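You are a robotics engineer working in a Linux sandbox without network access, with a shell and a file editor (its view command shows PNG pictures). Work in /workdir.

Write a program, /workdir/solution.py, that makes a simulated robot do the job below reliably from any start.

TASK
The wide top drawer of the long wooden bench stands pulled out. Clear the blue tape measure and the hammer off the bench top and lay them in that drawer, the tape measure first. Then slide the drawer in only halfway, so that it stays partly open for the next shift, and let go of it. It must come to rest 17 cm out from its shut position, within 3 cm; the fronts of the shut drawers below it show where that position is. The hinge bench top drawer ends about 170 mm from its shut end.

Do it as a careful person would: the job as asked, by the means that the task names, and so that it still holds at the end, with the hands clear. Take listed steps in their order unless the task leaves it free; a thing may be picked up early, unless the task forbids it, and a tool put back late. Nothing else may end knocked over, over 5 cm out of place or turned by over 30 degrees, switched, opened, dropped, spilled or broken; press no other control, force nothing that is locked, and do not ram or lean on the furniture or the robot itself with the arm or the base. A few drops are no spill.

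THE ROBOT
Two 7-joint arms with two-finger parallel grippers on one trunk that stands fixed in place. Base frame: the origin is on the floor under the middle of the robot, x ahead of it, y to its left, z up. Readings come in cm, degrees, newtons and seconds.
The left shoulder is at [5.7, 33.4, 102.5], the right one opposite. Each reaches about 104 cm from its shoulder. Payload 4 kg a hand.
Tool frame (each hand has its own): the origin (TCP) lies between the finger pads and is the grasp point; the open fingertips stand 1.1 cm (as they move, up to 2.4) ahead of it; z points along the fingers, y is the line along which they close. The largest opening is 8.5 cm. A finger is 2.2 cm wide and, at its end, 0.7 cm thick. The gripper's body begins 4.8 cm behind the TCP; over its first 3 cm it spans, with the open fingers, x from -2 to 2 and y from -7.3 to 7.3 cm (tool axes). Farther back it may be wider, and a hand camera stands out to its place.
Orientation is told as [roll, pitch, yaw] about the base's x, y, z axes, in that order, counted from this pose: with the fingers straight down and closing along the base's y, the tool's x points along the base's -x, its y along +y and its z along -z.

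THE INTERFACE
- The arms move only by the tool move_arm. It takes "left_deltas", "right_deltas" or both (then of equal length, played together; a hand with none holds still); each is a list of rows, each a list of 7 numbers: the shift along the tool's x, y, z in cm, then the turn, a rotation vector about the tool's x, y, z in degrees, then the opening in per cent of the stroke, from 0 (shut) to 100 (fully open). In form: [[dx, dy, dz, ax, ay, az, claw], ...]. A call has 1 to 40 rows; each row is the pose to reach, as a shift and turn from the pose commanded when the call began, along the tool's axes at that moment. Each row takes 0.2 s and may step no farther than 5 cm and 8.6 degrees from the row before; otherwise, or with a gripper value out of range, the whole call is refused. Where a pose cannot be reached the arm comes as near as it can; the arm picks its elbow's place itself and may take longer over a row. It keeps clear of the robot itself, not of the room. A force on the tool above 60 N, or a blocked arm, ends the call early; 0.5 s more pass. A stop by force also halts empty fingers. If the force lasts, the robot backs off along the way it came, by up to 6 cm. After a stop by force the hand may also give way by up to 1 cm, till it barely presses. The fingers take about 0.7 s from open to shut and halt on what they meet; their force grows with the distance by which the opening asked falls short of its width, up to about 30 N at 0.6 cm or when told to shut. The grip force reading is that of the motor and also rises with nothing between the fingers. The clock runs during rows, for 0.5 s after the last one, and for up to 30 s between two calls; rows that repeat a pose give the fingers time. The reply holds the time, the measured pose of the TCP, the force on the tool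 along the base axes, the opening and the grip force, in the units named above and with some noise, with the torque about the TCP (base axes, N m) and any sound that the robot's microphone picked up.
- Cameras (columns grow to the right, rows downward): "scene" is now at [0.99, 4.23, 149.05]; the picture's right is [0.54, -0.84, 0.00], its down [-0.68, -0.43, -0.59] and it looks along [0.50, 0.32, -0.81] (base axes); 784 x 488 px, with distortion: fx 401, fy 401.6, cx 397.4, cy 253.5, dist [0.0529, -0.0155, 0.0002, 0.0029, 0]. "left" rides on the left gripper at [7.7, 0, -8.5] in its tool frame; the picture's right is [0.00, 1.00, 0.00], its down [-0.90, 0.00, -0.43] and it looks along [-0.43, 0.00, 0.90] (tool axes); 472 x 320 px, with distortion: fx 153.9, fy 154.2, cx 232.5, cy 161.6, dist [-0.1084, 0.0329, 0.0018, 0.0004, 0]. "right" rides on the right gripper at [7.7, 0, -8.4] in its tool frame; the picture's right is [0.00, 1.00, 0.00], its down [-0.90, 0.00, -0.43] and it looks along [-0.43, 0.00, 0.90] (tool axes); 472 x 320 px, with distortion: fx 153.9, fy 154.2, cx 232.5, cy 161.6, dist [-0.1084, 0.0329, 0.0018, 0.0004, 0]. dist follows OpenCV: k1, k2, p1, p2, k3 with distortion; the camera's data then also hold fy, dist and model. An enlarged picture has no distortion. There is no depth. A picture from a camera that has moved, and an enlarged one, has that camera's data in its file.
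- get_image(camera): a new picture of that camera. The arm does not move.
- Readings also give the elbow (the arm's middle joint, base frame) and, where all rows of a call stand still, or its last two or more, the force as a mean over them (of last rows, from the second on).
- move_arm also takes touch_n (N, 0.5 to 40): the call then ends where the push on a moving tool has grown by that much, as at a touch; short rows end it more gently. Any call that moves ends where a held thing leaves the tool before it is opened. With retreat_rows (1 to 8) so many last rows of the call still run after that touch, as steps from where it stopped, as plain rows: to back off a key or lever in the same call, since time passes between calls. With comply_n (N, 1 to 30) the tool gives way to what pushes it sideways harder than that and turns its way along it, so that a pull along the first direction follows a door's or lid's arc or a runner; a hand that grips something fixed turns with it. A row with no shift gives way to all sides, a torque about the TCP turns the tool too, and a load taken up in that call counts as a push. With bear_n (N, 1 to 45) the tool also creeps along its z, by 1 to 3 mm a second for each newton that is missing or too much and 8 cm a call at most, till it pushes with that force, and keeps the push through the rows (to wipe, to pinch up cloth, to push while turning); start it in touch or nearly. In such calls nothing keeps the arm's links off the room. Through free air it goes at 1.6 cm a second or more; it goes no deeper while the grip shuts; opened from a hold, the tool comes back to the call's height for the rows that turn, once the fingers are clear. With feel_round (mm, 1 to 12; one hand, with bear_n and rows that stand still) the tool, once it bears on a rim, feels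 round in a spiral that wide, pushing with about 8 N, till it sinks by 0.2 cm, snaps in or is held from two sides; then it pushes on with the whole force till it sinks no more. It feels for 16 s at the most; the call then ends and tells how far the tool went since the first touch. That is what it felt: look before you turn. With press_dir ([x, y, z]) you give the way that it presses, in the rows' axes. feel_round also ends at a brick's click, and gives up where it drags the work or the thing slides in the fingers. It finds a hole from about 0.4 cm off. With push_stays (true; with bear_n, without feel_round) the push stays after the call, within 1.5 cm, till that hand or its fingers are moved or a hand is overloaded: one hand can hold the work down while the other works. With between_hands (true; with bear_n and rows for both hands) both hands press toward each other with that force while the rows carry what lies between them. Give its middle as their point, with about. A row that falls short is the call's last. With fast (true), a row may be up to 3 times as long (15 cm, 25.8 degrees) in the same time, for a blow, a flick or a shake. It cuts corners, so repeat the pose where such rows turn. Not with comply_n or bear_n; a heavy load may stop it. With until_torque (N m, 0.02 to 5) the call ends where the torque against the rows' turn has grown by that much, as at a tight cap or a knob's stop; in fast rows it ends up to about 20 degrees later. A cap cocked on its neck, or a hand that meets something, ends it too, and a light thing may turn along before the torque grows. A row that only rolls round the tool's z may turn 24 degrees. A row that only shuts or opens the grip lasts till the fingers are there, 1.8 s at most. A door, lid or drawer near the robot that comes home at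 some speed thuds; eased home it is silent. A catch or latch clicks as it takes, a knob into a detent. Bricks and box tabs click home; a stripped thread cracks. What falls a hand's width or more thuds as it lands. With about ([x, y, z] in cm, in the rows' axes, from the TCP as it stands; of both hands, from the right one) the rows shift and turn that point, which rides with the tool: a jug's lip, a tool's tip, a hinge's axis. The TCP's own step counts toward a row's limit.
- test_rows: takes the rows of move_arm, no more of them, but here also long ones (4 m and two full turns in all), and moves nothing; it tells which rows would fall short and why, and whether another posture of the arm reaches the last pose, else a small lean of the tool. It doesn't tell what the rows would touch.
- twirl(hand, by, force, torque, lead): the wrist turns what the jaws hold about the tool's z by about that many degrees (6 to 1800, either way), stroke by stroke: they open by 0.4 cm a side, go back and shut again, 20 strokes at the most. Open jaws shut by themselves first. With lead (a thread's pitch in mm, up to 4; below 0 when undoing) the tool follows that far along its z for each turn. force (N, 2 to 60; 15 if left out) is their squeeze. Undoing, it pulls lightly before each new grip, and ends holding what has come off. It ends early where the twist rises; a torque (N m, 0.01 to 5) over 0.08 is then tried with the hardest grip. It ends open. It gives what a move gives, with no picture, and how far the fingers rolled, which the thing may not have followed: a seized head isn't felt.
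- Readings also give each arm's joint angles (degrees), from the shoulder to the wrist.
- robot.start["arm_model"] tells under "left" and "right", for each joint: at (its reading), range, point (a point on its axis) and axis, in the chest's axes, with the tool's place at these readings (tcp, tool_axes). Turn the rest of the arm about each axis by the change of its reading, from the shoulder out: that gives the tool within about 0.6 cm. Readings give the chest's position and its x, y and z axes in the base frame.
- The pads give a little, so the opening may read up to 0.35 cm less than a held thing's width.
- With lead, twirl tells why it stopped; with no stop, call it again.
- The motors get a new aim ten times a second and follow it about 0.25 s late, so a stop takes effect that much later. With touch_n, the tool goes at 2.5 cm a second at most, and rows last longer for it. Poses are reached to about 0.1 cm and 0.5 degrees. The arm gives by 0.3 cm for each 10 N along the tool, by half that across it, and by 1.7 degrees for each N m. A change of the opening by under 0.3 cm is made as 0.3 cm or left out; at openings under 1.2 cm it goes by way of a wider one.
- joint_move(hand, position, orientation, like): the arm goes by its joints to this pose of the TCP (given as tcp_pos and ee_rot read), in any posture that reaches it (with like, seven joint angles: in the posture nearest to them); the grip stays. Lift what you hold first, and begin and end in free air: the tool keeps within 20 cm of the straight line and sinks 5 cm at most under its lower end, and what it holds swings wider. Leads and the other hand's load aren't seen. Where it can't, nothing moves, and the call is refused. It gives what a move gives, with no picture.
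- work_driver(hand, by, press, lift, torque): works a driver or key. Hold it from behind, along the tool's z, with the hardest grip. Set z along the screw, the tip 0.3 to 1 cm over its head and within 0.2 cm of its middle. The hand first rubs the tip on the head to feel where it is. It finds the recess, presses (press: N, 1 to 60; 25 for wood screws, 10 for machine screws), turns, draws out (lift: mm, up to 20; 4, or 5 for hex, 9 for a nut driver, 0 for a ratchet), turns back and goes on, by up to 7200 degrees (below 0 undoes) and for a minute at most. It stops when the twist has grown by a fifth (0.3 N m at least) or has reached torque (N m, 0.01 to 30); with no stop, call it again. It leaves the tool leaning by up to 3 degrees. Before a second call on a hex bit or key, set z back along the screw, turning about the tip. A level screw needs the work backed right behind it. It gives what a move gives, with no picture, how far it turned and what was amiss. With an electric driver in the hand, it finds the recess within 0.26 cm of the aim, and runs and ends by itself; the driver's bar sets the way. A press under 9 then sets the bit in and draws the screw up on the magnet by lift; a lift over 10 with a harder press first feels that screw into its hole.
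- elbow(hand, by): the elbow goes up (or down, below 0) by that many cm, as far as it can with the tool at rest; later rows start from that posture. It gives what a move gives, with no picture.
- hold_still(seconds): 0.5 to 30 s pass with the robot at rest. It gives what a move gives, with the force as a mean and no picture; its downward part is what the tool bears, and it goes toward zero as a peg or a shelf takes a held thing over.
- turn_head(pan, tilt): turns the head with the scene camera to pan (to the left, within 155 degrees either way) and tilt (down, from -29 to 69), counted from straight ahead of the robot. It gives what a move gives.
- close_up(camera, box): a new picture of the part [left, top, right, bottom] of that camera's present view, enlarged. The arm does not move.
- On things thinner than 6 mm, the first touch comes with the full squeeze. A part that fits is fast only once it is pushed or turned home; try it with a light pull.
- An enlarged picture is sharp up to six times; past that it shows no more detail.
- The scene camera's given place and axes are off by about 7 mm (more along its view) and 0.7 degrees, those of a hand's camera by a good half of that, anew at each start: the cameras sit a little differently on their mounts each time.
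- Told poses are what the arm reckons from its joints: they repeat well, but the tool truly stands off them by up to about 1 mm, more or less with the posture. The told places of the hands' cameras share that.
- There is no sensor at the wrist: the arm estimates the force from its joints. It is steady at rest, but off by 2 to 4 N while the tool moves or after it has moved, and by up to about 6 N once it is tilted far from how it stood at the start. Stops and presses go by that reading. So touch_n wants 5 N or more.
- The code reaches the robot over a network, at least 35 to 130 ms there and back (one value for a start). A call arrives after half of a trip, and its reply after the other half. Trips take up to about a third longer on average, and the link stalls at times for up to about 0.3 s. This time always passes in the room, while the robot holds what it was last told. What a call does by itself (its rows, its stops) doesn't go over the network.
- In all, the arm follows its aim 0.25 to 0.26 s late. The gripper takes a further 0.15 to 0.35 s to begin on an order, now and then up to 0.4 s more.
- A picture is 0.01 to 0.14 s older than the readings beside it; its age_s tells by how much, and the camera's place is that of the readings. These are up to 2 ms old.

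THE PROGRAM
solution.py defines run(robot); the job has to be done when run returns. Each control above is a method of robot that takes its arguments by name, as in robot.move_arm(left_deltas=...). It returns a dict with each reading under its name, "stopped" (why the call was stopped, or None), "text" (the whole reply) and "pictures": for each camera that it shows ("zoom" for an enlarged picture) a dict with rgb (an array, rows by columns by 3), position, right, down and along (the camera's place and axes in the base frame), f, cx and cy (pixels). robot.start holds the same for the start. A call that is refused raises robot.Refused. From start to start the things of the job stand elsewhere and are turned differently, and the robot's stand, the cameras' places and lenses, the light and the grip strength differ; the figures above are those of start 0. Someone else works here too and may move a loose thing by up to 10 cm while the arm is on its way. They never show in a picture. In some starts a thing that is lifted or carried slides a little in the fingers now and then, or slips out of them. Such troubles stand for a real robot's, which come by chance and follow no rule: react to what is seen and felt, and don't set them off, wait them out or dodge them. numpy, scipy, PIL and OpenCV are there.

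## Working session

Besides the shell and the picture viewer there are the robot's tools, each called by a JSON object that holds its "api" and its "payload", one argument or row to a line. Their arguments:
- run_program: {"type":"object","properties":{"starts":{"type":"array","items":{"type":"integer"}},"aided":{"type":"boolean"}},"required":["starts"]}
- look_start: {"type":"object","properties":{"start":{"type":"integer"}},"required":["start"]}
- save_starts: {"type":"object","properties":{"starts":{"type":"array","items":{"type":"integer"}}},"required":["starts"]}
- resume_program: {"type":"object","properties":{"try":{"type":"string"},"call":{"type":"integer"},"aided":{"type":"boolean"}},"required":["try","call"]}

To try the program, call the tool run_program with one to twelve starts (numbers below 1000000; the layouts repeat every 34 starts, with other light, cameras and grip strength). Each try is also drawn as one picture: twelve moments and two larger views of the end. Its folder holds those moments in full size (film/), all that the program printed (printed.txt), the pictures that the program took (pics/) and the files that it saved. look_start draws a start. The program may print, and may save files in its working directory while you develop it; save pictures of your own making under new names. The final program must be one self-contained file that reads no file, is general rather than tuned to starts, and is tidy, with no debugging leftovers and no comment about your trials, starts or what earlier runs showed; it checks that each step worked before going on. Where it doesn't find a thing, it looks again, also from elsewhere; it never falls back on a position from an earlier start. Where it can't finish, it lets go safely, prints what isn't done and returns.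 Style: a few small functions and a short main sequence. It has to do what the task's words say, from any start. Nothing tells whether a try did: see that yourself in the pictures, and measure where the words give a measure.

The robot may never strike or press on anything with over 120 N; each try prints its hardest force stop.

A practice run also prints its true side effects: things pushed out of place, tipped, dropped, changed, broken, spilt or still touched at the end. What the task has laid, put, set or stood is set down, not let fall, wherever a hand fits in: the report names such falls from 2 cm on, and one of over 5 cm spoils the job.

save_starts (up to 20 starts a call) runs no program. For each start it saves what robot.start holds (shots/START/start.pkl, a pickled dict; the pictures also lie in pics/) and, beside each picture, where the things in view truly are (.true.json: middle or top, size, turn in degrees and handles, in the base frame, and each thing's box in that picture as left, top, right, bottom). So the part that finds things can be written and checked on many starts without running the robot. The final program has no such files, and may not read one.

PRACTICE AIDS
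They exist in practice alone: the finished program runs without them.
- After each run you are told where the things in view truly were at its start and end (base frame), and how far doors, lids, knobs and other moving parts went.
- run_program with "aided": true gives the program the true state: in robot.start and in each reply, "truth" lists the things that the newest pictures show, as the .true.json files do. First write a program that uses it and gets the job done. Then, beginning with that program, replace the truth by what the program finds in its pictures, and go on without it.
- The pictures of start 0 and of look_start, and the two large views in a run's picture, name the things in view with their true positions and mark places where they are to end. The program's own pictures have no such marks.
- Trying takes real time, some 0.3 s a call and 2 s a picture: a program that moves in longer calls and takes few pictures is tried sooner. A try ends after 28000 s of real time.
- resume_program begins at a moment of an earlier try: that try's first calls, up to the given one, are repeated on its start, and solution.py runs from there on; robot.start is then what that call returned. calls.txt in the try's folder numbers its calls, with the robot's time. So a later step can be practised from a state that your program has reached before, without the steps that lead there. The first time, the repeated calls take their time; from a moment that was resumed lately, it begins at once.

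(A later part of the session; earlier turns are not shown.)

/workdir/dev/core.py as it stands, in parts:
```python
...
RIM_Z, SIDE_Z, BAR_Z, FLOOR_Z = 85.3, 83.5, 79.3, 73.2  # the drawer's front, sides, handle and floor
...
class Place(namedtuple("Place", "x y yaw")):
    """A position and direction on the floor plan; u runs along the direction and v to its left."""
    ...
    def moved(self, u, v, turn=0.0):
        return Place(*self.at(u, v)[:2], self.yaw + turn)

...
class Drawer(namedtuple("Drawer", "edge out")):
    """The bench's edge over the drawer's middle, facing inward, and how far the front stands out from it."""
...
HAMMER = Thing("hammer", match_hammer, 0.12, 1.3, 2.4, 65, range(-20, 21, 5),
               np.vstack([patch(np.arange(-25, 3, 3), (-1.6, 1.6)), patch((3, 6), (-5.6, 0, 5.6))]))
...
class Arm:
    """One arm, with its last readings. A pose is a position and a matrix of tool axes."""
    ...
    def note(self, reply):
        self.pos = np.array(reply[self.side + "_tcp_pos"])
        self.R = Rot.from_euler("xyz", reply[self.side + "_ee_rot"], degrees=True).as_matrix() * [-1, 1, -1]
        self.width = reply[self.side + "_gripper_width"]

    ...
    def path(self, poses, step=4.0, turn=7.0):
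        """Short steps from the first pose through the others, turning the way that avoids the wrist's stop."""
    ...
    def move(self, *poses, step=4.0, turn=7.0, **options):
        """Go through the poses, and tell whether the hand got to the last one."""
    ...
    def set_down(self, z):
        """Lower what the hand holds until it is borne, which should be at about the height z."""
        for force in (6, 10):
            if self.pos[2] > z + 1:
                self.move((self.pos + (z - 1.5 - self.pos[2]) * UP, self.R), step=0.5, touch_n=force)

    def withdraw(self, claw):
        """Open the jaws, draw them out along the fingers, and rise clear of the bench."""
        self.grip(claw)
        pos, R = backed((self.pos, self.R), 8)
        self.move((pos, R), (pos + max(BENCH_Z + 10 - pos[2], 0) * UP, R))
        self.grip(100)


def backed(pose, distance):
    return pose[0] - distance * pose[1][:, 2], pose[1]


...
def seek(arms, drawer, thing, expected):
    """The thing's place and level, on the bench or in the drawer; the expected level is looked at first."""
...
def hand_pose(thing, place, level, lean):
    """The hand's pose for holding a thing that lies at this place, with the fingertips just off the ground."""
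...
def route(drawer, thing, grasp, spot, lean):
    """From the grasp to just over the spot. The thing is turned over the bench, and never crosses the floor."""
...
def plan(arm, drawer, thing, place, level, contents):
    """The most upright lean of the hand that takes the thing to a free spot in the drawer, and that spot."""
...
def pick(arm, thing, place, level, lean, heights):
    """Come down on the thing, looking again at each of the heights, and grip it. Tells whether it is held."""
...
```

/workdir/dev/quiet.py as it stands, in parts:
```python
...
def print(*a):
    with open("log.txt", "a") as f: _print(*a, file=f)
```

View /workdir/dev/a.png

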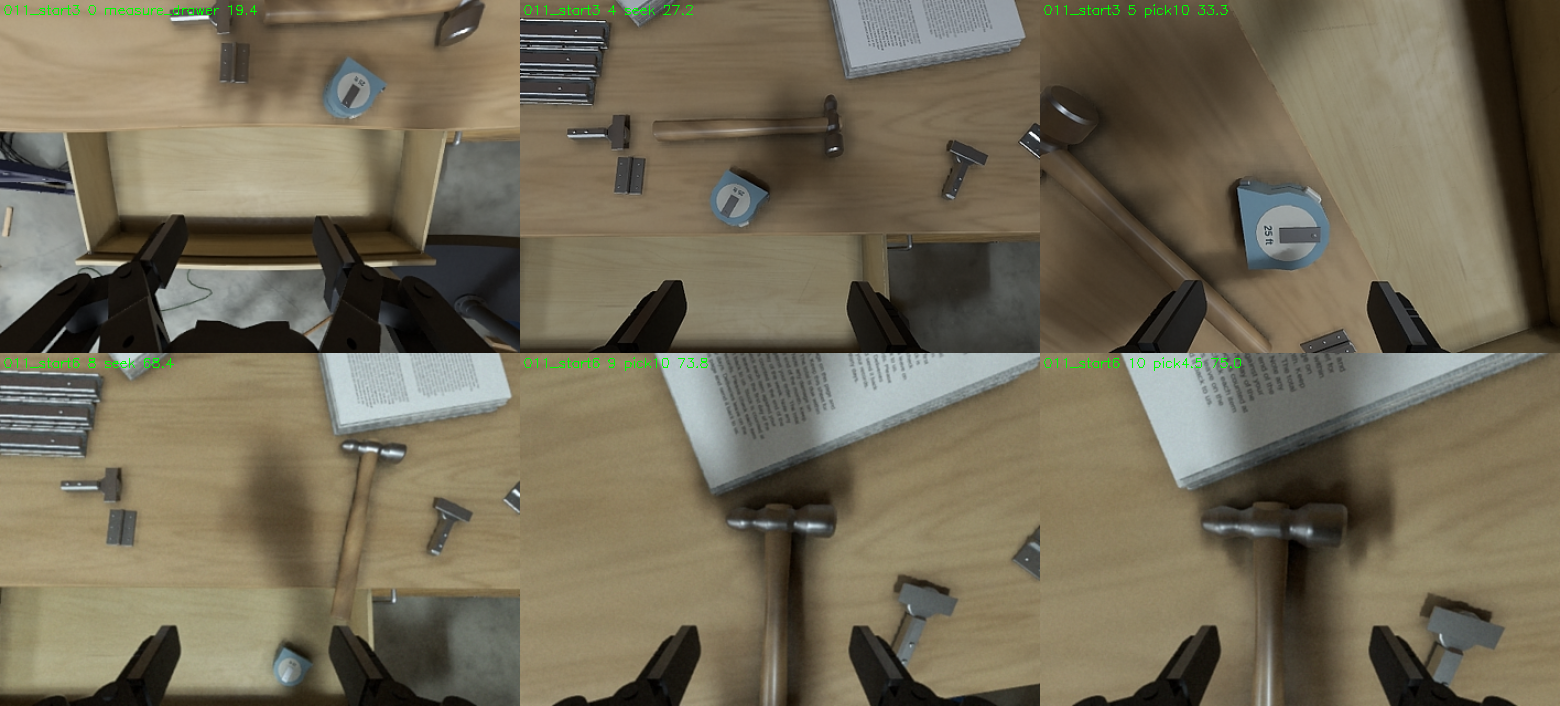

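{"api": "run_program", "payload": {
  "starts": [13,14,16,17,18,19,20,21,22,23,24,25],
  "aided": true
}}

```text
start 13: the program ran to its end; ended at 124 s after 51 calls; force stops 0; side effects: none; picture: runs/012_start13/film.png
truly, at the start (base frame, cm): tape measure middle [54.8, 56.6, 91.7], turned -120.0 degrees; hinge bench top drawer inside top [47.5, 72.0, 73.2], turned -90.0 degrees; hammer middle [59.8, 37.4, 91.5], turned 8.0 degrees; hinge bench top drawer middle [41.3, 72.0, 75.7], slid to 33.0 (shut 0.0, open 42.9); steel cup hinge middle [60.1, -5.9, 90.8], turned 46.0 degrees; steel butt hinge middle [65.0, 5.0, 90.4], turned 47.0 degrees; steel cup hinge middle [59.9, 20.1, 90.8], turned 153.0 degrees
truly, at the end (base frame, cm): tape measure middle [51.3, 51.4, 74.9], turned -118.0 degrees; hammer middle [51.5, 76.7, 74.8], turned -91.0 degrees; hinge bench top drawer middle [57.2, 72.0, 75.7], slid to 17.11 (shut 0.0, open 42.9); steel butt hinge middle [60.0, 75.0, 90.4], turned 177.0 degrees; steel cup hinge middle [67.0, 80.2, 90.8], turned 91.0 degrees
truly, parts that move: hinge bench top drawer slides from 0 (shut) to 429 (open) mm: 330 at the start, 171.1 to 330 on the way, 171.1 at the end; hinge bench third drawer slides from 0 (shut) to 429 (open) mm: 0 at the start, 0 to 0 on the way, 0 at the end

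start 14: the program ran to its end; ended at 126 s after 51 calls; force stops 0; side effects: none; picture: runs/012_start14/film.png
truly, at the start (base frame, cm): tape measure middle [64.8, 46.6, 91.7], turned -120.0 degrees; hinge bench top drawer inside top [57.5, 62.0, 73.2], turned -90.0 degrees; hammer middle [69.7, 21.0, 91.5], turned -1.0 degrees; hinge bench top drawer middle [51.3, 62.0, 75.7], slid to 33.0 (shut 0.0, open 42.9); steel cup hinge middle [69.9, 10.0, 90.8], turned 153.0 degrees; steel cup hinge middle [70.1, -15.9, 90.8], turned 46.0 degrees
truly, at the end (base frame, cm): tape measure middle [58.7, 33.9, 74.9], turned -119.0 degrees; hammer middle [61.7, 58.8, 74.8], turned -90.0 degrees; hinge bench top drawer middle [67.3, 62.0, 75.7], slid to 17.0 (shut 0.0, open 42.9); steel butt hinge middle [70.0, 65.0, 90.4], turned 177.0 degrees; steel cup hinge middle [77.0, 70.1, 90.8], turned 91.0 degrees
truly, parts that move: hinge bench top drawer slides from 0 (shut) to 429 (open) mm: 330 at the start, 170 to 330 on the way, 170 at the end; hinge bench third drawer slides from 0 (shut) to 429 (open) mm: 0 at the start, 0 to 0 on the way, 0 at the end

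start 16: the program ran to its end; ended at 133 s after 59 calls; force stops 0; side effects: none; picture: runs/012_start16/film.png
truly, at the start (base frame, cm): tape measure middle [59.8, 51.6, 91.7], turned -120.0 degrees; hinge bench top drawer inside top [52.5, 67.0, 73.2], turned -90.0 degrees; hammer middle [72.7, 43.7, 91.6], turned 92.0 degrees; hinge bench top drawer middle [46.3, 67.0, 75.7], slid to 33.0 (shut 0.0, open 42.9); steel cup hinge middle [64.9, 15.0, 90.8], turned 153.0 degrees; steel butt hinge middle [70.0, 0.0, 90.4], turned 47.0 degrees; steel cup hinge middle [65.1, -10.9, 90.8], turned 46.0 degrees
truly, at the end (base frame, cm): tape measure middle [56.0, 38.2, 74.9], turned -119.0 degrees; hammer middle [56.0, 64.9, 74.8], turned 88.0 degrees; hinge bench top drawer middle [62.5, 67.0, 75.7], slid to 16.86 (shut 0.0, open 42.9); steel butt hinge middle [65.0, 70.0, 90.4], turned 177.0 degrees; steel cup hinge middle [72.0, 75.1, 90.8], turned 91.0 degrees
truly, parts that move: hinge bench top drawer slides from 0 (shut) to 429 (open) mm: 330 at the start, 168.6 to 332.9 on the way, 168.6 at the end; hinge bench third drawer slides from 0 (shut) to 429 (open) mm: 0 at the start, 0 to 0 on the way, 0 at the end; first drawer slide inner rail slides from 0 (shut) to 280 (open) mm: 0 at the start, 0 to 0 on the way, 0 at the end; second drawer slide inner rail slides from 0 (shut) to 280 (open) mm: 0 at the start, 0 to 0 on the way, 0 at the end

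start 17: the program ran to its end; ended at 132 s after 61 calls; force stops 0; side effects: hammer was dropped, not set down; picture: runs/012_start17/film.png
truly, at the start (base frame, cm): tape measure middle [59.8, 51.6, 91.7], turned -120.0 degrees; hinge bench top drawer inside top [52.5, 67.0, 73.2], turned -90.0 degrees; hammer middle [65.2, 30.3, 91.5], turned -14.0 degrees; hinge bench top drawer middle [46.3, 67.0, 75.7], slid to 33.0 (shut 0.0, open 42.9); steel cup hinge middle [64.9, 15.0, 90.8], turned 153.0 degrees; steel butt hinge middle [65.0, 70.0, 90.4], turned 177.0 degrees; steel cup hinge middle [65.1, -10.9, 90.8], turned 46.0 degrees; steel butt hinge middle [70.0, 0.0, 90.4], turned 47.0 degrees
truly, at the end (base frame, cm): tape measure middle [56.1, 38.8, 74.9], turned -120.0 degrees; hammer middle [58.6, 65.8, 74.2], turned -102.0 degrees; hinge bench top drawer middle [62.0, 67.0, 75.7], slid to 17.36 (shut 0.0, open 42.9); steel butt hinge middle [65.0, 70.0, 90.4], turned 177.0 degrees; steel cup hinge middle [72.0, 75.1, 90.8], turned 91.0 degrees
truly, parts that move: hinge bench top drawer slides from 0 (shut) to 429 (open) mm: 330 at the start, 173.6 to 331.1 on the way, 173.6 at the end; hinge bench third drawer slides from 0 (shut) to 429 (open) mm: 0 at the start, 0 to 0 on the way, 0 at the end

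start 18: the program ran to its end; ended at 170 s after 75 calls; force stops 0; side effects: none; picture: runs/012_start18/film.png
truly, at the start (base frame, cm): tape measure middle [64.8, 46.6, 91.7], turned -120.0 degrees; hinge bench top drawer inside top [57.5, 62.0, 73.2], turned -90.0 degrees; hammer middle [76.7, 30.7, 91.6], turned -89.0 degrees; hinge bench top drawer middle [51.3, 62.0, 75.7], slid to 33.0 (shut 0.0, open 42.9); steel cup hinge middle [69.9, 10.0, 90.8], turned 153.0 degrees
truly, at the end (base frame, cm): tape measure middle [58.3, 33.2, 74.9], turned -105.0 degrees; hammer middle [61.5, 59.1, 74.8], turned -90.0 degrees; hinge bench top drawer middle [67.1, 62.0, 75.7], slid to 17.22 (shut 0.0, open 42.9); steel butt hinge middle [70.0, 65.0, 90.4], turned 177.0 degrees; steel cup hinge middle [77.0, 70.1, 90.8], turned 91.0 degrees
truly, parts that move: hinge bench top drawer slides from 0 (shut) to 429 (open) mm: 330 at the start, 172.2 to 330 on the way, 172.2 at the end; hinge bench third drawer slides from 0 (shut) to 429 (open) mm: 0 at the start, 0 to 0 on the way, 0 at the end

start 19: the program ran to its end; ended at 139 s after 59 calls; force stops 0; side effects: none; picture: runs/012_start19/film.png
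truly, at the start (base frame, cm): tape measure middle [64.8, 46.6, 91.7], turned -120.0 degrees; hinge bench top drawer inside top [57.5, 62.0, 73.2], turned -90.0 degrees; hammer middle [78.1, 33.6, 91.6], turned -89.0 degrees; hinge bench top drawer middle [51.3, 62.0, 75.7], slid to 33.0 (shut 0.0, open 42.9); steel cup hinge middle [69.9, 10.0, 90.8], turned 153.0 degrees; steel cup hinge middle [70.1, -15.9, 90.8], turned 46.0 degrees; steel butt hinge middle [75.0, -5.0, 90.4], turned 47.0 degrees
truly, at the end (base frame, cm): tape measure middle [57.9, 33.5, 74.9], turned -117.0 degrees; hammer middle [60.9, 59.0, 74.8], turned -89.0 degrees; hinge bench top drawer middle [66.8, 62.0, 75.7], slid to 17.54 (shut 0.0, open 42.9); steel butt hinge middle [70.0, 65.0, 90.4], turned 177.0 degrees; steel cup hinge middle [77.0, 70.1, 90.8], turned 91.0 degrees
truly, parts that move: hinge bench top drawer slides from 0 (shut) to 429 (open) mm: 330 at the start, 175.4 to 330 on the way, 175.4 at the end; hinge bench third drawer slides from 0 (shut) to 429 (open) mm: 0 at the start, 0 to 0 on the way, 0 at the end

start 20: the program ran to its end; ended at 126 s after 51 calls; force stops 0; side effects: none; picture: runs/012_start20/film.png
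truly, at the start (base frame, cm): tape measure middle [54.8, 56.6, 91.7], turned -120.0 degrees; hinge bench top drawer inside top [47.5, 72.0, 73.2], turned -90.0 degrees; hammer middle [67.8, 40.7, 91.6], turned -90.0 degrees; hinge bench top drawer middle [41.3, 72.0, 75.7], slid to 33.0 (shut 0.0, open 42.9); steel cup hinge middle [60.1, -5.9, 90.8], turned 46.0 degrees; steel butt hinge middle [65.0, 5.0, 90.4], turned 47.0 degrees; steel cup hinge middle [59.9, 20.0, 90.8], turned 153.0 degrees; steel cup hinge middle [79.8, -2.0, 90.8], turned -174.0 degrees
truly, at the end (base frame, cm): tape measure middle [51.3, 51.6, 74.9], turned -119.0 degrees; hammer middle [51.2, 77.8, 74.8], turned -89.0 degrees; hinge bench top drawer middle [57.2, 72.0, 75.7], slid to 17.11 (shut 0.0, open 42.9); steel butt hinge middle [60.0, 75.0, 90.4], turned 177.0 degrees; steel cup hinge middle [67.0, 80.1, 90.8], turned 91.0 degrees
truly, parts that move: hinge bench top drawer slides from 0 (shut) to 429 (open) mm: 330 at the start, 171.1 to 330.6 on the way, 171.1 at the end; hinge bench third drawer slides from 0 (shut) to 429 (open) mm: 0 at the start, 0 to 0 on the way, 0 at the end

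start 21: the program ran to its end; ended at 124 s after 51 calls; force stops 0; side effects: none; picture: runs/012_start21/film.png
truly, at the start (base frame, cm): tape measure middle [59.8, 51.6, 91.7], turned -120.0 degrees; hinge bench top drawer inside top [52.5, 67.0, 73.2], turned -90.0 degrees; hammer middle [73.4, 37.4, 91.6], turned -91.0 degrees; hinge bench top drawer middle [46.3, 67.0, 75.7], slid to 33.0 (shut 0.0, open 42.9); steel cup hinge middle [64.9, 15.0, 90.8], turned 153.0 degrees; steel cup hinge middle [65.1, -10.9, 90.8], turned 46.0 degrees; steel butt hinge middle [70.0, 0.0, 90.4], turned 47.0 degrees; steel butt hinge middle [65.0, 70.0, 90.4], turned 177.0 degrees
truly, at the end (base frame, cm): tape measure middle [56.3, 38.8, 74.9], turned -118.0 degrees; hammer middle [56.3, 64.4, 74.8], turned -90.0 degrees; hinge bench top drawer middle [62.2, 67.0, 75.7], slid to 17.15 (shut 0.0, open 42.9); steel butt hinge middle [65.0, 70.0, 90.4], turned 177.0 degrees; steel cup hinge middle [72.0, 75.1, 90.8], turned 91.0 degrees
truly, parts that move: hinge bench top drawer slides from 0 (shut) to 429 (open) mm: 330 at the start, 171.5 to 330.1 on the way, 171.5 at the end; hinge bench third drawer slides from 0 (shut) to 429 (open) mm: 0 at the start, 0 to 0 on the way, 0 at the end

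start 22: the program ran to its end; ended at 128 s after 51 calls; force stops 0; side effects: none; picture: runs/012_start22/film.png
truly, at the start (base frame, cm): tape measure middle [64.8, 46.6, 91.7], turned -120.0 degrees; hinge bench top drawer inside top [57.5, 62.0, 73.2], turned -90.0 degrees; hammer middle [70.7, 29.3, 91.5], turned -12.0 degrees; hinge bench top drawer middle [51.3, 62.0, 75.7], slid to 33.0 (shut 0.0, open 42.9); steel cup hinge middle [69.9, 10.0, 90.8], turned 153.0 degrees; steel butt hinge middle [75.0, -5.0, 90.4], turned 47.0 degrees; steel cup hinge middle [70.1, -15.9, 90.8], turned 46.0 degrees
truly, at the end (base frame, cm): tape measure middle [58.3, 33.2, 74.9], turned -120.0 degrees; hammer middle [61.6, 58.7, 74.8], turned -91.0 degrees; hinge bench top drawer middle [67.2, 62.0, 75.7], slid to 17.12 (shut 0.0, open 42.9); steel butt hinge middle [70.0, 65.0, 90.4], turned 177.0 degrees; steel cup hinge middle [77.0, 70.1, 90.8], turned 91.0 degrees
truly, parts that move: hinge bench top drawer slides from 0 (shut) to 429 (open) mm: 330 at the start, 171.2 to 330 on the way, 171.2 at the end; hinge bench third drawer slides from 0 (shut) to 429 (open) mm: 0 at the start, 0 to 0 on the way, 0 at the end

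start 23: the program ran to its end; ended at 128 s after 51 calls; force stops 0; side effects: none; picture: runs/012_start23/film.png
truly, at the start (base frame, cm): tape measure middle [59.8, 51.6, 91.7], turned -120.0 degrees; hinge bench top drawer inside top [52.5, 67.0, 73.2], turned -90.0 degrees; hammer middle [73.1, 43.9, 91.6], turned 90.0 degrees; hinge bench top drawer middle [46.3, 67.0, 75.7], slid to 33.0 (shut 0.0, open 42.9); steel cup hinge middle [64.9, 15.0, 90.8], turned 153.0 degrees; steel butt hinge middle [70.0, 0.0, 90.4], turned 47.0 degrees; steel cup hinge middle [65.1, -10.9, 90.8], turned 46.0 degrees
truly, at the end (base frame, cm): tape measure middle [53.6, 41.9, 74.9], turned -119.0 degrees; hammer middle [55.9, 68.4, 74.8], turned 90.0 degrees; hinge bench top drawer middle [62.0, 67.0, 75.7], slid to 17.37 (shut 0.0, open 42.9); steel butt hinge middle [65.0, 70.0, 90.4], turned 177.0 degrees; steel cup hinge middle [72.0, 75.1, 90.8], turned 91.0 degrees
truly, parts that move: hinge bench top drawer slides from 0 (shut) to 429 (open) mm: 330 at the start, 173.7 to 330 on the way, 173.7 at the end; hinge bench third drawer slides from 0 (shut) to 429 (open) mm: 0 at the start, 0 to 0 on the way, 0 at the end; first drawer slide inner rail slides from 0 (shut) to 280 (open) mm: 0 at the start, 0 to 0 on the way, 0 at the end; second drawer slide inner rail slides from 0 (shut) to 280 (open) mm: 0 at the start, 0 to 0 on the way, 0 at the end

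start 24: the program ran to its end; ended at 154 s after 67 calls; force stops 0; side effects: none; picture: runs/012_start24/film.png
truly, at the start (base frame, cm): tape measure middle [64.8, 46.6, 91.7], turned -120.0 degrees; hinge bench top drawer inside top [57.5, 62.0, 73.2], turned -90.0 degrees; hammer middle [78.0, 33.2, 91.6], turned -84.0 degrees; hinge bench top drawer middle [51.3, 62.0, 75.7], slid to 33.0 (shut 0.0, open 42.9); steel cup hinge middle [69.9, 10.0, 90.8], turned 153.0 degrees; steel butt hinge middle [75.0, -5.0, 90.4], turned 47.0 degrees; steel cup hinge middle [70.1, -15.9, 90.8], turned 46.0 degrees; steel butt hinge middle [70.0, 65.0, 90.4], turned 177.0 degrees
truly, at the end (base frame, cm): tape measure middle [57.6, 33.4, 74.9], turned -120.0 degrees; hammer middle [61.3, 63.2, 74.8], turned -90.0 degrees; hinge bench top drawer middle [67.2, 62.0, 75.7], slid to 17.16 (shut 0.0, open 42.9); steel butt hinge middle [70.0, 65.0, 90.4], turned 177.0 degrees; steel cup hinge middle [77.0, 70.1, 90.8], turned 91.0 degrees
truly, parts that move: hinge bench top drawer slides from 0 (shut) to 429 (open) mm: 330 at the start, 171.6 to 331.5 on the way, 171.6 at the end; hinge bench third drawer slides from 0 (shut) to 429 (open) mm: 0 at the start, 0 to 0 on the way, 0 at the end

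start 25: the program ran to its end; ended at 124 s after 51 calls; force stops 0; side effects: none; picture: runs/012_start25/film.png
truly, at the start (base frame, cm): tape measure middle [59.8, 51.6, 91.7], turned -120.0 degrees; hinge bench top drawer inside top [52.5, 67.0, 73.2], turned -90.0 degrees; hammer middle [73.0, 41.1, 91.6], turned -93.0 degrees; hinge bench top drawer middle [46.3, 67.0, 75.7], slid to 33.0 (shut 0.0, open 42.9); steel cup hinge middle [64.9, 15.0, 90.8], turned 153.0 degrees; steel butt hinge middle [70.0, 0.0, 90.4], turned 47.0 degrees; steel cup hinge middle [65.1, -10.9, 90.8], turned 46.0 degrees; steel butt hinge middle [65.0, 70.0, 90.4], turned 177.0 degrees
truly, at the end (base frame, cm): tape measure middle [56.9, 38.8, 74.9], turned -119.0 degrees; hammer middle [56.7, 65.0, 74.8], turned -89.0 degrees; hinge bench top drawer middle [62.4, 67.0, 75.7], slid to 16.96 (shut 0.0, open 42.9); steel butt hinge middle [65.0, 70.0, 90.4], turned 177.0 degrees; steel cup hinge middle [72.0, 75.1, 90.8], turned 91.0 degrees
truly, parts that move: hinge bench top drawer slides from 0 (shut) to 429 (open) mm: 330 at the start, 169.6 to 330 on the way, 169.6 at the end; hinge bench third drawer slides from 0 (shut) to 429 (open) mm: 0 at the start, 0 to 0 on the way, 0 at the end
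```

```bash
cd /workdir/runs; awk '$1>60' 012_start17/log.txt | grep -v " fine " | cut -c1-330; echo; grep -h "\['" 01[012]_start*/log.txt | grep -o "\['.*" | sed 's/[0-9.]\+/N/g' | sort | uniq -c | sort -rn | cut -c1-300
```

```text
  62.0    l n4 [74.0, 28.1, 92.9] a[-17,10,0] F[-0.4, 2.6, -1.3] T[-0.09, -0.25, -0.03] w 2.44 q[0, 50, -8, 51, 4, 70, 11] 
  62.0 PICK hammer True
  63.4    l n40 [72.9, 28.3, 99.2] a[-17,10,0] F[-2.5, 0.2, -1.7] T[0.0, -0.44, -0.04] w 0.0 q[0, 47, -8, 46, 4, 78, 11] ['stopped in row 5 (left hand): the held thing left the tool; the commanded pose is now the measured one']
  65.4    l n4 [72.9, 28.3, 99.2] a[-17,10,0] F[-2.4, 0.0, -1.0] T[0.06, -0.34, -0.03] w 5.57 q[0, 47, -8, 46, 4, 78, 11] 
  66.6    l n3 [71.6, 28.6, 107.1] a[-17,10,0] F[-0.6, 0.7, -0.6] T[-0.07, -0.15, -0.19] w 5.57 q[0, 45, -8, 35, 3, 90, 12] 
  68.5    l n4 [71.6, 28.6, 107.1] a[-17,10,0] F[-0.5, 0.8, -0.7] T[-0.08, -0.14, -0.19] w 8.51 q[0, 45, -8, 35, 3, 90, 12] 
  70.7    l n8 [49.9, 46.6, 115.0] a[0,30,-0] F[-1.1, -0.6, -0.1] T[0.24, -0.27, -0.19] w 8.51 q[-28, 0, -2, 95, -15, 58, 31] 
  70.7 MATCH seek hammer coarse 90.0 0.24 [74.2, 28.8, 340.0] err [-0.04, -0.12] -2 z 91.5
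  70.7 PLAN left (0, 10, 0) [-14.0, -12.0] -90
  74.1    l n8 [72.5, 29.4, 102.8] a[-17,10,0] F[-2.1, 0.1, 0.0] T[0.0, -0.42, -0.21] w 8.51 q[0, 46, -7, 42, 3, 83, 13] 
  74.8    l n1 [72.5, 29.2, 102.6] a[-17,10,-0] F[-0.9, 0.6, -0.6] T[-0.07, -0.13, -0.06] w 8.51 q[-1, 46, -8, 42, 3, 82, 13] 
  74.8 MATCH pick10 hammer coarse 90.0 0.22 [74.0, 28.1, 348.0] err [0.07, -0.82] 6 z 91.5
  77.1    l n4 [72.5, 29.3, 102.6] a[-17,10,-0] F[-0.8, 0.0, -0.5] T[0.01, -0.16, -0.02] w 5.52 q[-1, 46, -8, 42, 3, 82, 13] 
  78.0    l n2 [73.3, 28.6, 96.8] a[-12,10,-0] F[-2.0, -0.5, 0.1] T[-0.02, -0.31, -0.09] w 5.52 q[0, 48, -6, 49, 3, 74, 7] 
  80.4    l n9 [73.8, 28.3, 92.8] a[-12,10,0] F[-0.7, 0.8, 0.0] T[-0.08, -0.12, 0.04] w 5.52 q[1, 49, -6, 53, 3, 68, 7] 
  82.3    l n4 [73.8, 28.3, 92.8] a[-12,10,0] F[-2.6, 1.0, 0.8] T[-0.1, -0.21, -0.2] w 2.44 q[1, 50, -6, 53, 3, 68, 7] 
  82.3 PICK hammer True
  88.0    l n40 [53.1, 54.8, 100.9] a[-90,10,0] F[-1.0, -0.6, -1.1] T[0.01, -0.17, 0.02] w 0.0 q[-44, 36, -27, 67, 6, 83, 111] ['stopped in row 27 (left hand): the held thing left the tool; the commanded pose is now the measured one']
  90.2    l n4 [53.1, 54.8, 100.9] a[-90,10,0] F[-2.2, 0.2, -1.8] T[-0.03, -0.38, 0.12] w 5.57 q[-44, 36, -27, 67, 6, 83, 111] 
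  91.4    l n3 [53.0, 56.1, 108.8] a[-90,10,0] F[-0.6, -0.1, -1.2] T[0.2, -0.18, -0.03] w 5.57 q[-43, 36, -27, 52, 6, 98, 111] 
  93.3    l n4 [53.0, 56.2, 108.8] a[-90,10,0] F[-1.0, -1.1, -1.1] T[0.3, -0.22, -0.09] w 8.51 q[-43, 36, -27, 52, 6, 98, 112] 
  96.7    l n14 [49.9, 46.6, 114.9] a[0,30,-0] F[-0.9, 0.1, -0.8] T[-0.11, -0.23, -0.14] w 8.51 q[-44, 1, -18, 95, -15, 58, 31] 
  96.7 MATCH seek hammer coarse 90.0 0.17 [45.8, 55.0, 256.0] err [0.46, 4.78] -2 z 74.2
  96.7 MATCH seek hammer coarse 73.2 0.47 [41.6, 56.1, 256.0] err [0.31, 0.46] -2 z 74.2
  96.7 STOWED hammer
 101.2    l n6 [40.0, 66.5, 110.2] a[-0,15,0] F[-1.7, 0.6, -0.5] T[-0.06, -0.4, -0.22] w 8.51 q[-58, 16, -8, 80, -9, 76, 52] 
 101.2 FRONT 1 1.72 err [-0.1, -0.4] 0.0 now 33.1
 101.2 EDGE 0.63 opening 33.3
 106.6    l n19 [12.6, 66.3, 86.2] a[90,0,-45] F[-1.0, -1.7, -0.8] T[0.04, -0.33, -0.04] w 8.51 q[-104, 35, 15, 122, -54, 65, 71] 
 108.6    l n4 [12.6, 66.3, 86.2] a[90,0,-45] F[-1.0, -1.9, -0.7] T[0.1, -0.28, 0.0] w 3.8 q[-104, 35, 15, 122, -54, 65, 71] 
 112.7    l n3 [19.1, 66.3, 79.9] a[90,-0,-45] F[-1.9, -1.4, 0.1] T[0.17, -0.15, 0.03] w 3.8 q[-98, 44, 9, 127, -70, 54, 80] 
 114.7    l n4 [19.2, 66.4, 80.0] a[91,-1,-45] F[0.2, -2.1, 2.1] T[-0.04, -0.34, 0.42] w 0.99 q[-98, 44, 9, 127, -69, 54, 79] 
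 121.8    l n33 [34.9, 66.4, 80.0] a[91,-0,-45] F[-5.1, 2.2, 3.3] T[-0.72, -0.63, 0.22] w 0.99 q[-80, 44, -2, 128, -94, 42, 78] 
 124.2    l n4 [34.9, 66.4, 80.0] a[91,-0,-45] F[-2.4, -0.6, -0.4] T[-0.09, -0.3, -0.26] w 3.84 q[-80, 44, -2, 128, -93, 42, 77] 
 126.0    l n6 [29.4, 66.0, 99.8] a[89,1,-45] F[-1.3, -1.8, -1.3] T[0.15, -0.4, -0.03] w 3.84 q[-80, 14, 8, 120, -56, 61, 35] 
 127.9    l n4 [29.5, 65.9, 99.8] a[89,1,-45] F[-1.9, -1.4, -1.3] T[0.19, -0.4, -0.15] w 8.51 q[-80, 14, 8, 120, -56, 61, 35] 
 131.5    l n15 [39.9, 66.6, 110.0] a[-0,15,0] F[-1.2, 0.3, -1.3] T[-0.06, -0.08, -0.2] w 8.51 q[-56, 16, -5, 80, -11, 75, 54] 
 131.5 FRONT 1 2.11 err [0.1, -0.4] 0.0 now 17.36
 131.5 EDGE 0.54 opening 17.3
 131.5 END 8.284631338

      9 ['stopped in row N (left hand): the held thing left the tool; the commanded pose is now the measured one']
      3 ['heard: thud', 'stopped in row N (left hand): the held thing left the tool; the commanded pose is now the measured one']
      1 ['stopped in row N (right hand): the held thing left the tool; the commanded pose is now the measured one']
      1 ['left hand out of reach, approached as far as the arm can: row N (row N: joint N at its end (N is at the shoulder); short by N cm and N degrees)']
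```

View /workdir/runs/012_start17/film.png

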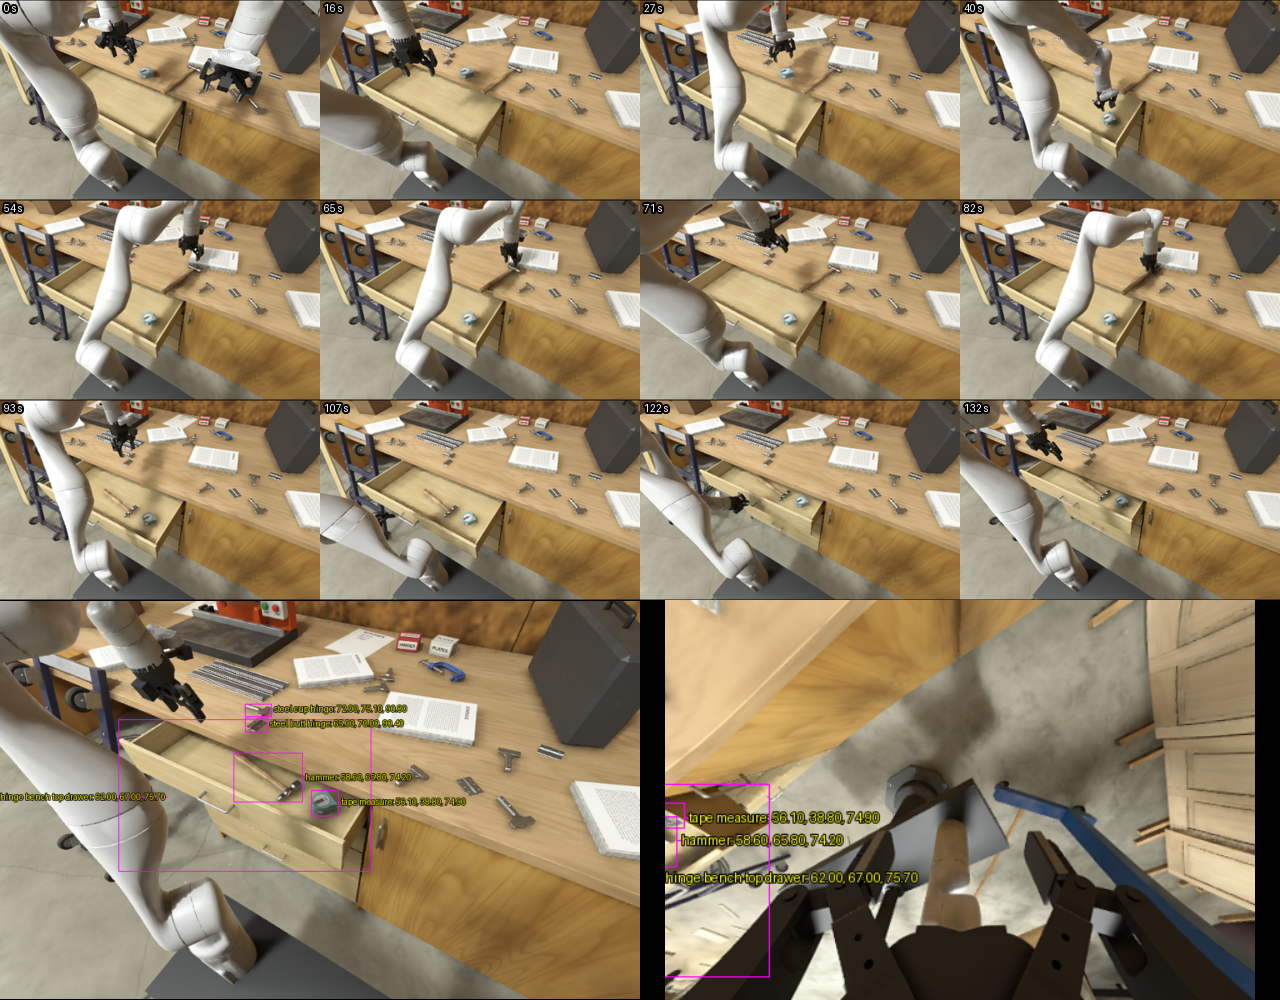

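```bash
cd /workdir/runs; for d in 01[012]_start*; do awk -v d=$d '/left the tool|out of reach/{print d, $0; f=1; next} f&&/MATCH seek.*coarse/{print "      ", $0} f&&/(STOWED|PLAN)/{print "      ", $0; f=0} /PICK/&&/True/{p=$0}' $d/log.txt | sed 's/F\[.*\] w/w/; s/; the commanded.*//' | cut -c1-220; done; grep -l "left the tool" 00*/log.txt
```

```text
010_start9   41.1    r n37 [69.5, -14.2, 100.0] a[13,10,0] w 0.59 q[2, 50, -44, 48, 36, 82, -20] ['stopped in row 7 (right hand): the held thing left the tool
         48.0 MATCH seek tape measure coarse 90.0 0.84 [70.5, -13.1, 192.0] err [0.01, -0.16] -1 z 91.7
         48.0 PLAN right (180, 5, 0) [-14.0, -32.0] -120
011_start10   36.6    l n36 [65.1, 50.5, 100.1] a[-123,-0,0] w 0.0 q[-22, 47, -15, 45, 11, 89, 134] ['stopped in row 6 (left hand): the held thing left the tool
         45.0 MATCH seek tape measure coarse 90.0 0.92 [65.8, 51.3, 236.0] err [-0.5, 0.39] 0 z 91.7
         45.0 PLAN left (0, 0, 0) [-17.0, -28.0] -120
011_start10   91.9    l n40 [76.8, 30.4, 100.1] a[-92,-0,15] w 0.0 q[-3, 49, -16, 42, 14, 75, 84] ['stopped in row 5 (left hand): the held thing left the tool
        101.3 MATCH seek hammer coarse 90.0 0.44 [79.4, 30.7, 272.0] err [0.25, 0.15] 2 z 91.6
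        101.3 PLAN left (0, 0, 15) [-11.0, -12.0] -90
011_start11   37.6    l n34 [61.2, 40.4, 99.9] a[-119,-0,0] w 5.45 q[-15, 37, -15, 64, 9, 80, 121] ['stopped in row 11 (left hand): the held thing left the tool
         45.4 MATCH seek tape measure coarse 90.0 0.75 [61.7, 43.9, 232.0] err [-0.25, -0.44] 2 z 91.7
         45.4 PLAN left (0, 0, 0) [-14.0, -28.0] -135
011_start11   94.3    l n40 [72.9, 49.2, 100.8] a[93,0,-10] w 0.0 q[-11, 50, 11, 37, -11, 84, -75] ['stopped in row 5 (left hand): the held thing left the tool
        103.4 MATCH seek hammer coarse 90.0 0.29 [72.6, 49.1, 96.0] err [0.52, 0.08] 0 z 91.6
        103.4 PLAN left (0, 0, -10) [-14.0, 8.0] 90
011_start5   87.5    l n40 [45.9, 50.3, 87.9] a[-90,15,-0] w 0.0 q[-53, 37, -32, 95, 6, 58, 112] ['heard: thud', 'stopped in row 40 (left hand): the held thing left the tool
         96.2 MATCH seek hammer coarse 90.0 0.10 [51.3, 49.0, 260.0] err [1.52, 4.42] -12 z 74.8
         96.2 MATCH seek hammer coarse 73.2 0.17 [48.2, 50.4, 264.0] err [0.01, 1.32] -8 z 74.8
         96.2 STOWED hammer
011_start7   70.4    l n40 [76.8, 32.2, 100.2] a[0,15,0] w 0.0 q[-1, 48, -6, 42, 6, 74, -3] ['stopped in row 4 (left hand): the held thing left the tool
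         77.5 MATCH seek hammer coarse 90.0 0.30 [79.2, 33.0, 4.0] err [0.6, -0.25] 4 z 91.5
         77.5 PLAN left (0, 15, 0) [-14.0, -12.0] -90
011_start9  145.8    l n15 [67.9, 12.8, 109.1] a[-38,14,-3] w 8.47 q[0, 67, -121, 38, -84, -113, 175] ['left hand out of reach, approached as far as the arm can: row 15 (row 15: joint 7 at its end (1 is at the shoulder);
012_start17   40.0    l n36 [40.5, 38.6, 87.2] a[-120,-0,-0] w 3.84 q[-21, 21, -15, 119, 8, 41, 121] ['heard: thud', 'stopped in row 31 (left hand): the held thing left the tool
         48.2 MATCH seek tape measure coarse 90.0 0.37 [78.7, 80.2, 264.0] err [-55.0, 12.47] 24 z 74.9
         48.2 MATCH seek tape measure coarse 73.2 0.74 [40.2, 38.9, 240.0] err [0.01, -0.22] 0 z 74.9
         48.2 STOWED tape measure
012_start17   63.4    l n40 [72.9, 28.3, 99.2] a[-17,10,0] w 0.0 q[0, 47, -8, 46, 4, 78, 11] ['stopped in row 5 (left hand): the held thing left the tool
         70.7 MATCH seek hammer coarse 90.0 0.24 [74.2, 28.8, 340.0] err [-0.04, -0.12] -2 z 91.5
         70.7 PLAN left (0, 10, 0) [-14.0, -12.0] -90
012_start17   88.0    l n40 [53.1, 54.8, 100.9] a[-90,10,0] w 0.0 q[-44, 36, -27, 67, 6, 83, 111] ['stopped in row 27 (left hand): the held thing left the tool
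         96.7 MATCH seek hammer coarse 90.0 0.17 [45.8, 55.0, 256.0] err [0.46, 4.78] -2 z 74.2
         96.7 MATCH seek hammer coarse 73.2 0.47 [41.6, 56.1, 256.0] err [0.31, 0.46] -2 z 74.2
         96.7 STOWED hammer
012_start18   36.4    l n37 [65.1, 42.7, 99.9] a[-120,-0,-0] w 0.0 q[-16, 44, -17, 51, 12, 86, 123] ['stopped in row 9 (left hand): the held thing left the tool
         44.3 MATCH seek tape measure coarse 90.0 0.93 [65.0, 47.2, 252.0] err [-0.35, 0.16] 2 z 91.7
         44.3 PLAN left (0, 0, 0) [-17.0, -28.0] -105
012_start18   90.3    l n40 [76.1, 21.9, 98.8] a[-90,5,10] w 0.0 q[2, 54, -19, 33, 12, 82, 78] ['stopped in row 4 (left hand): the held thing left the tool
         99.3 MATCH seek hammer coarse 90.0 0.33 [77.2, 21.6, 272.0] err [-0.22, -0.24] 1 z 91.6
         99.3 PLAN left (0, 5, 10) [-14.0, -12.0] -90
012_start24   74.0    l n40 [72.4, 36.8, 101.4] a[-88,10,11] w 0.0 q[-17, 47, -23, 46, 7, 79, 90] ['heard: thud', 'stopped in row 12 (left hand): the held thing left the tool
         83.7 MATCH seek hammer coarse 90.0 0.29 [76.9, 33.6, 280.0] err [0.22, -0.33] 3 z 91.6
         83.7 PLAN left (0, 0, 10) [-15.0, -8.0] -90
006_start24/log.txt
006_start26/log.txt
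```

```bash
cd /workdir/runs; cat 012_start17/calls.txt | cut -c1-150 | sed -n 28,50p; ls 012_start17 012_start17/film 012_start17/pics | head -80; grep -h "left the tool" -B3 -A3 006_start2[46]/log.txt | cut -c1-260
```

```text
28 57.6 s move_arm
29 59.8 s move_arm
30 62.0 s move_arm
31 63.4 s move_arm
32 65.4 s move_arm
33 66.6 s move_arm
34 68.5 s move_arm
35 70.7 s move_arm
36 70.8 s close_up
37 74.1 s move_arm
38 74.8 s move_arm
39 74.9 s close_up
40 77.1 s move_arm
41 78.0 s move_arm
42 80.4 s move_arm
43 82.3 s move_arm
44 88.0 s move_arm
45 90.2 s move_arm
46 91.4 s move_arm
47 93.3 s move_arm
48 96.7 s move_arm
49 96.7 s close_up
50 101.2 s move_arm
012_start17:
calls.txt
film
film.png
log.txt
pics
printed.txt
rec2.pkl
solution.py

012_start17/film:
00_0s.png
01_16s.png
02_27s.png
03_40s.png
04_54s.png
05_65s.png
06_71s.png
07_82s.png
08_93s.png
09_107s.png
10_122s.png
11_132s.png

012_start17/pics:
000_left.json
000_left.png
000_right.json
000_right.png
000_scene.json
000_scene.png
006_left.json
006_left.png
009_zoom.json
009_zoom.png
013_zoom.json
013_zoom.png
015_zoom.json
015_zoom.png
026_zoom.json
026_zoom.png
028_zoom.json
028_zoom.png
032_zoom.json
032_zoom.png
034_zoom.json
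034_zoom.png
047_zoom.json
047_zoom.png
050_zoom.json
050_zoom.png
064_zoom.json
064_zoom.png
067_left.json
067_left.png
081_left.json
081_left.png
{'name': 'tape measure', 'centre': [64.9, 46.5, 100.6], 'size': [7.6, 3.4, 7.1], 'yaw': -120.0, 'tilt': 90, 'foot_top_z': [98.9, 102.3]}
  30.9 left [ 45.2  34.2 101.1] err 0.2 a [60. -0.  0.] F [-0.1, 0.6, -3.8] T [0.08, 0.2, -0.14] w 7.12 g 34.6 q [ -1.  14.   1.  98.  -0.  69. -58.]  
{'name': 'tape measure', 'centre': [45.2, 34.1, 100.8], 'size': [7.6, 3.4, 7.1], 'yaw': -120.0, 'tilt': 90, 'foot_top_z': [99.1, 102.5]}
  32.1 left [45.3 34.1 94.1] err 15.9 a [60. -0.  0.] F [0.0, -1.2, 1.9] T [0.08, 0.08, 0.16] w 5.56 g 1.8 q [ -1.  18.   1. 105.  -0.  57. -57.] stopped in row 4 (left hand): the held thing left the tool; the commanded pose is now the measured one ['heard: th
  39.2 left [45.3 34.  79. ] err 5.3 a [60. -0.  0.] F [-2.2, -0.2, 2.7] T [-0.12, -0.2, 0.13] w 0.0 g 27.1 q [ -1.  34.   2. 116.  -2.  30. -56.] stopped in row 32 (left hand): the force on the tool changed by as much as was asked; the commanded pose now lies
{'name': 'tape measure', 'centre': [45.6, 33.7, 74.9], 'size': [7.6, 3.4, 7.1], 'yaw': -120.0, 'tilt': 90, 'foot_top_z': [73.2, 76.6]}
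  41.8 left [45.3 34.  79. ] err 0.1 a [60. -0.  0.] F [0.1, 1.5, 1.2] T [-0.36, 0.17, 0.05] w 8.48 g 0.0 q [ -0.  34.   2. 116.  -2.  30. -56.]  
--
  47.4 left [83.3 31.2 96.4] err 0.2 a [24. 30. -0.] F [-1.8, -2.7, 2.5] T [0.11, 0.12, 0.12] w 5.53 g 0.0 q [ 12.  51.  13.  50.   6.  54. -33.]  
  49.3 left [83.2 31.4 93.1] err 0.1 a [24. 30.  0.] F [-1.2, 0.2, 2.1] T [-0.1, 0.1, -0.05] w 5.53 g 0.0 q [ 12.  52.  13.  53.   6.  49. -33.]  
  51.3 left [83.2 31.4 93. ] err 0.0 a [24. 30.  0.] F [-1.3, -0.4, 1.9] T [-0.07, -0.01, 0.05] w 2.4 g 34.5 q [ 12.  52.  13.  53.   6.  49. -33.]  
  52.4 left [83.3 31.4 99.8] err 2.2 a [24. 30.  0.] F [-3.2, -1.5, 3.0] T [0.12, -0.06, -0.15] w 0.0 g 25.4 q [ 12.  50.  13.  46.   5.  58. -31.] stopped in row 4 (left hand): the held thing left the tool; the commanded pose is now the measured one ['stopped
{'name': 'hammer', 'centre': [75.2, 28.5, 91.5], 'size': [31.0, 10.6, 3.1], 'yaw': 23.0, 'tilt': 0, 'foot_top_z': [90.0, 93.1], 'handles': [[68.8, 25.8, 91.2]]}
  56.9 left [ 50.3  55.  101.9] err 0.1 a [-90.  30.   0.] F [-2.6, -1.6, -0.6] T [0.19, -0.32, 0.12] w 0.0 g 25.6 q [-58.  46. -41.  60.   1.  95. 114.]  
{'name': 'hammer', 'centre': [75.2, 28.5, 91.5], 'size': [31.0, 10.6, 3.1], 'yaw': 23.0, 'tilt': 0, 'foot_top_z': [90.0, 93.1], 'handles': [[68.8, 25.8, 91.2]]}
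```

```bash
cd /workdir/dev; cat > exp1.py <<'E'

def run(robot):
    global camera_shift
    camera_shift = lambda pic: 0.0
    robot.start.setdefault("pictures", {}).update(left=None, right=None)
    r = robot.get_image(camera="scene")
    print([t for t in r["truth"] if t["name"] == "hammer"], r["text"][-200:])
    arms = [Arm(robot, "left"), Arm(robot, "right")]
    arm = arms[0]; arm.claw = 0
    arm.withdraw(65)
    drawer = Drawer(Place(54.8, 67, 0), 31.5); thing = HAMMER
    place, level = seek(arms, drawer, thing, FLOOR_Z)
    print(place, level)
    lean, spot = plan(arm, drawer, thing, place, level, [Place(40.2, 38.9, 240)])
    print(lean, spot)
    print(pick(arm, thing, place, level, lean, (10, 4.5)))
    arm.move(backed((arm.pos, arm.R), 4))
    print(arm.pos, arm.width)
    arm.set_down(hand_pose(thing, spot, FLOOR_Z, lean)[0][2])
    arm.withdraw(65)
E
cat core.py exp1.py > ../solution.py
```

```text
(no output)
```

{"api": "resume_program", "payload": {
  "try": "012_start17",
  "call": 44,
  "aided": true
}}

```text
start 17: the program ran to its end; ended at 124 s after 20 calls; force stops 0; side effects: hammer was dropped, not set down; hammer was let fall 22 cm into its place; picture: runs/013_start17/film.png
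truly, at the start (base frame, cm): tape measure middle [59.8, 51.6, 91.7], turned -120.0 degrees; hinge bench top drawer inside top [52.5, 67.0, 73.2], turned -90.0 degrees; hammer middle [65.2, 30.3, 91.5], turned -14.0 degrees; hinge bench top drawer middle [46.3, 67.0, 75.7], slid to 33.0 (shut 0.0, open 42.9); steel cup hinge middle [64.9, 15.0, 90.8], turned 153.0 degrees; steel butt hinge middle [65.0, 70.0, 90.4], turned 177.0 degrees; steel cup hinge middle [65.1, -10.9, 90.8], turned 46.0 degrees; steel butt hinge middle [70.0, 0.0, 90.4], turned 47.0 degrees
truly, at the end (base frame, cm): tape measure middle [40.4, 38.8, 74.9], turned -120.0 degrees; hinge bench top drawer inside top [52.4, 67.0, 73.2], turned -90.0 degrees; hammer middle [43.2, 65.8, 74.2], turned -102.0 degrees; hinge bench top drawer middle [46.2, 67.0, 75.7], slid to 33.09 (shut 0.0, open 42.9); steel butt hinge middle [65.0, 70.0, 90.4], turned 177.0 degrees; steel cup hinge middle [72.0, 75.1, 90.8], turned 91.0 degrees
truly, parts that move: hinge bench top drawer slides from 0 (shut) to 429 (open) mm: 330 at the start, 330 to 331 on the way, 330.9 at the end; hinge bench third drawer slides from 0 (shut) to 429 (open) mm: 0 at the start, 0 to 0 on the way, 0 at the end
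[{'name': 'hammer', 'centre': [42.9, 65.8, 74.2], 'size': [31.0, 10.6, 3.1], 'yaw': -102.0, 'tilt': 173, 'foot_top_z': [72.0, 76.5], 'handles': [[44.3, 72.7, 74.5]]}] taken
Place(x=np.float64(41.489999999999995), y=np.float64(55.730000000000004), yaw=np.float64(256.0)) 73.2
(0, 0, 0) Place(x=np.float64(40.449999999999996), y=np.float64(55.0), yaw=270)
True
[41.16 56.77 79.88] 2.39
```

```bash
cd /workdir/dev; cat > exp2.py <<'E'

def run(robot):
    global camera_shift
    camera_shift = lambda pic: 0.0
    robot.start.setdefault("pictures", {}).update(left=None, right=None)
    arms = [Arm(robot, "left"), Arm(robot, "right")]
    arm = arms[0]; arm.claw = 0
    drawer = Drawer(Place(54.8, 66.6, 0), 31.5); thing = HAMMER
    steps = arm.path([(arm.pos, arm.R)] + route(drawer, thing, (arm.pos, arm.R), drawer.edge.moved(-14.3, -12, -90), (0, 10, 0)), 2, 5)
    for k in range(0, 40, 4):
        rows = [[*arm.R.T @ (pos - arm.pos), *Rot.from_matrix(arm.R.T @ R).as_rotvec(degrees=True), 0] for pos, R in steps[k:k + 4]]
        r = robot.move_arm(left_deltas=np.array(rows).tolist()); arm.note(r)
        p = robot.get_image(camera="left")
        h = next((t for t in p["truth"] if t["name"] == "hammer"), None)
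        print(k + 4, r["t"], arm.pos, arm.width, r["left_finger_force"], h and np.round(arm.R.T @ (np.array(h["centre"]) - arm.pos), 1), h and (h["tilt"], h["foot_top_z"]), r["stopped"])
        if r["stopped"]: break
E
cat core.py exp2.py > ../solution.py
```

```text
(no output)
```

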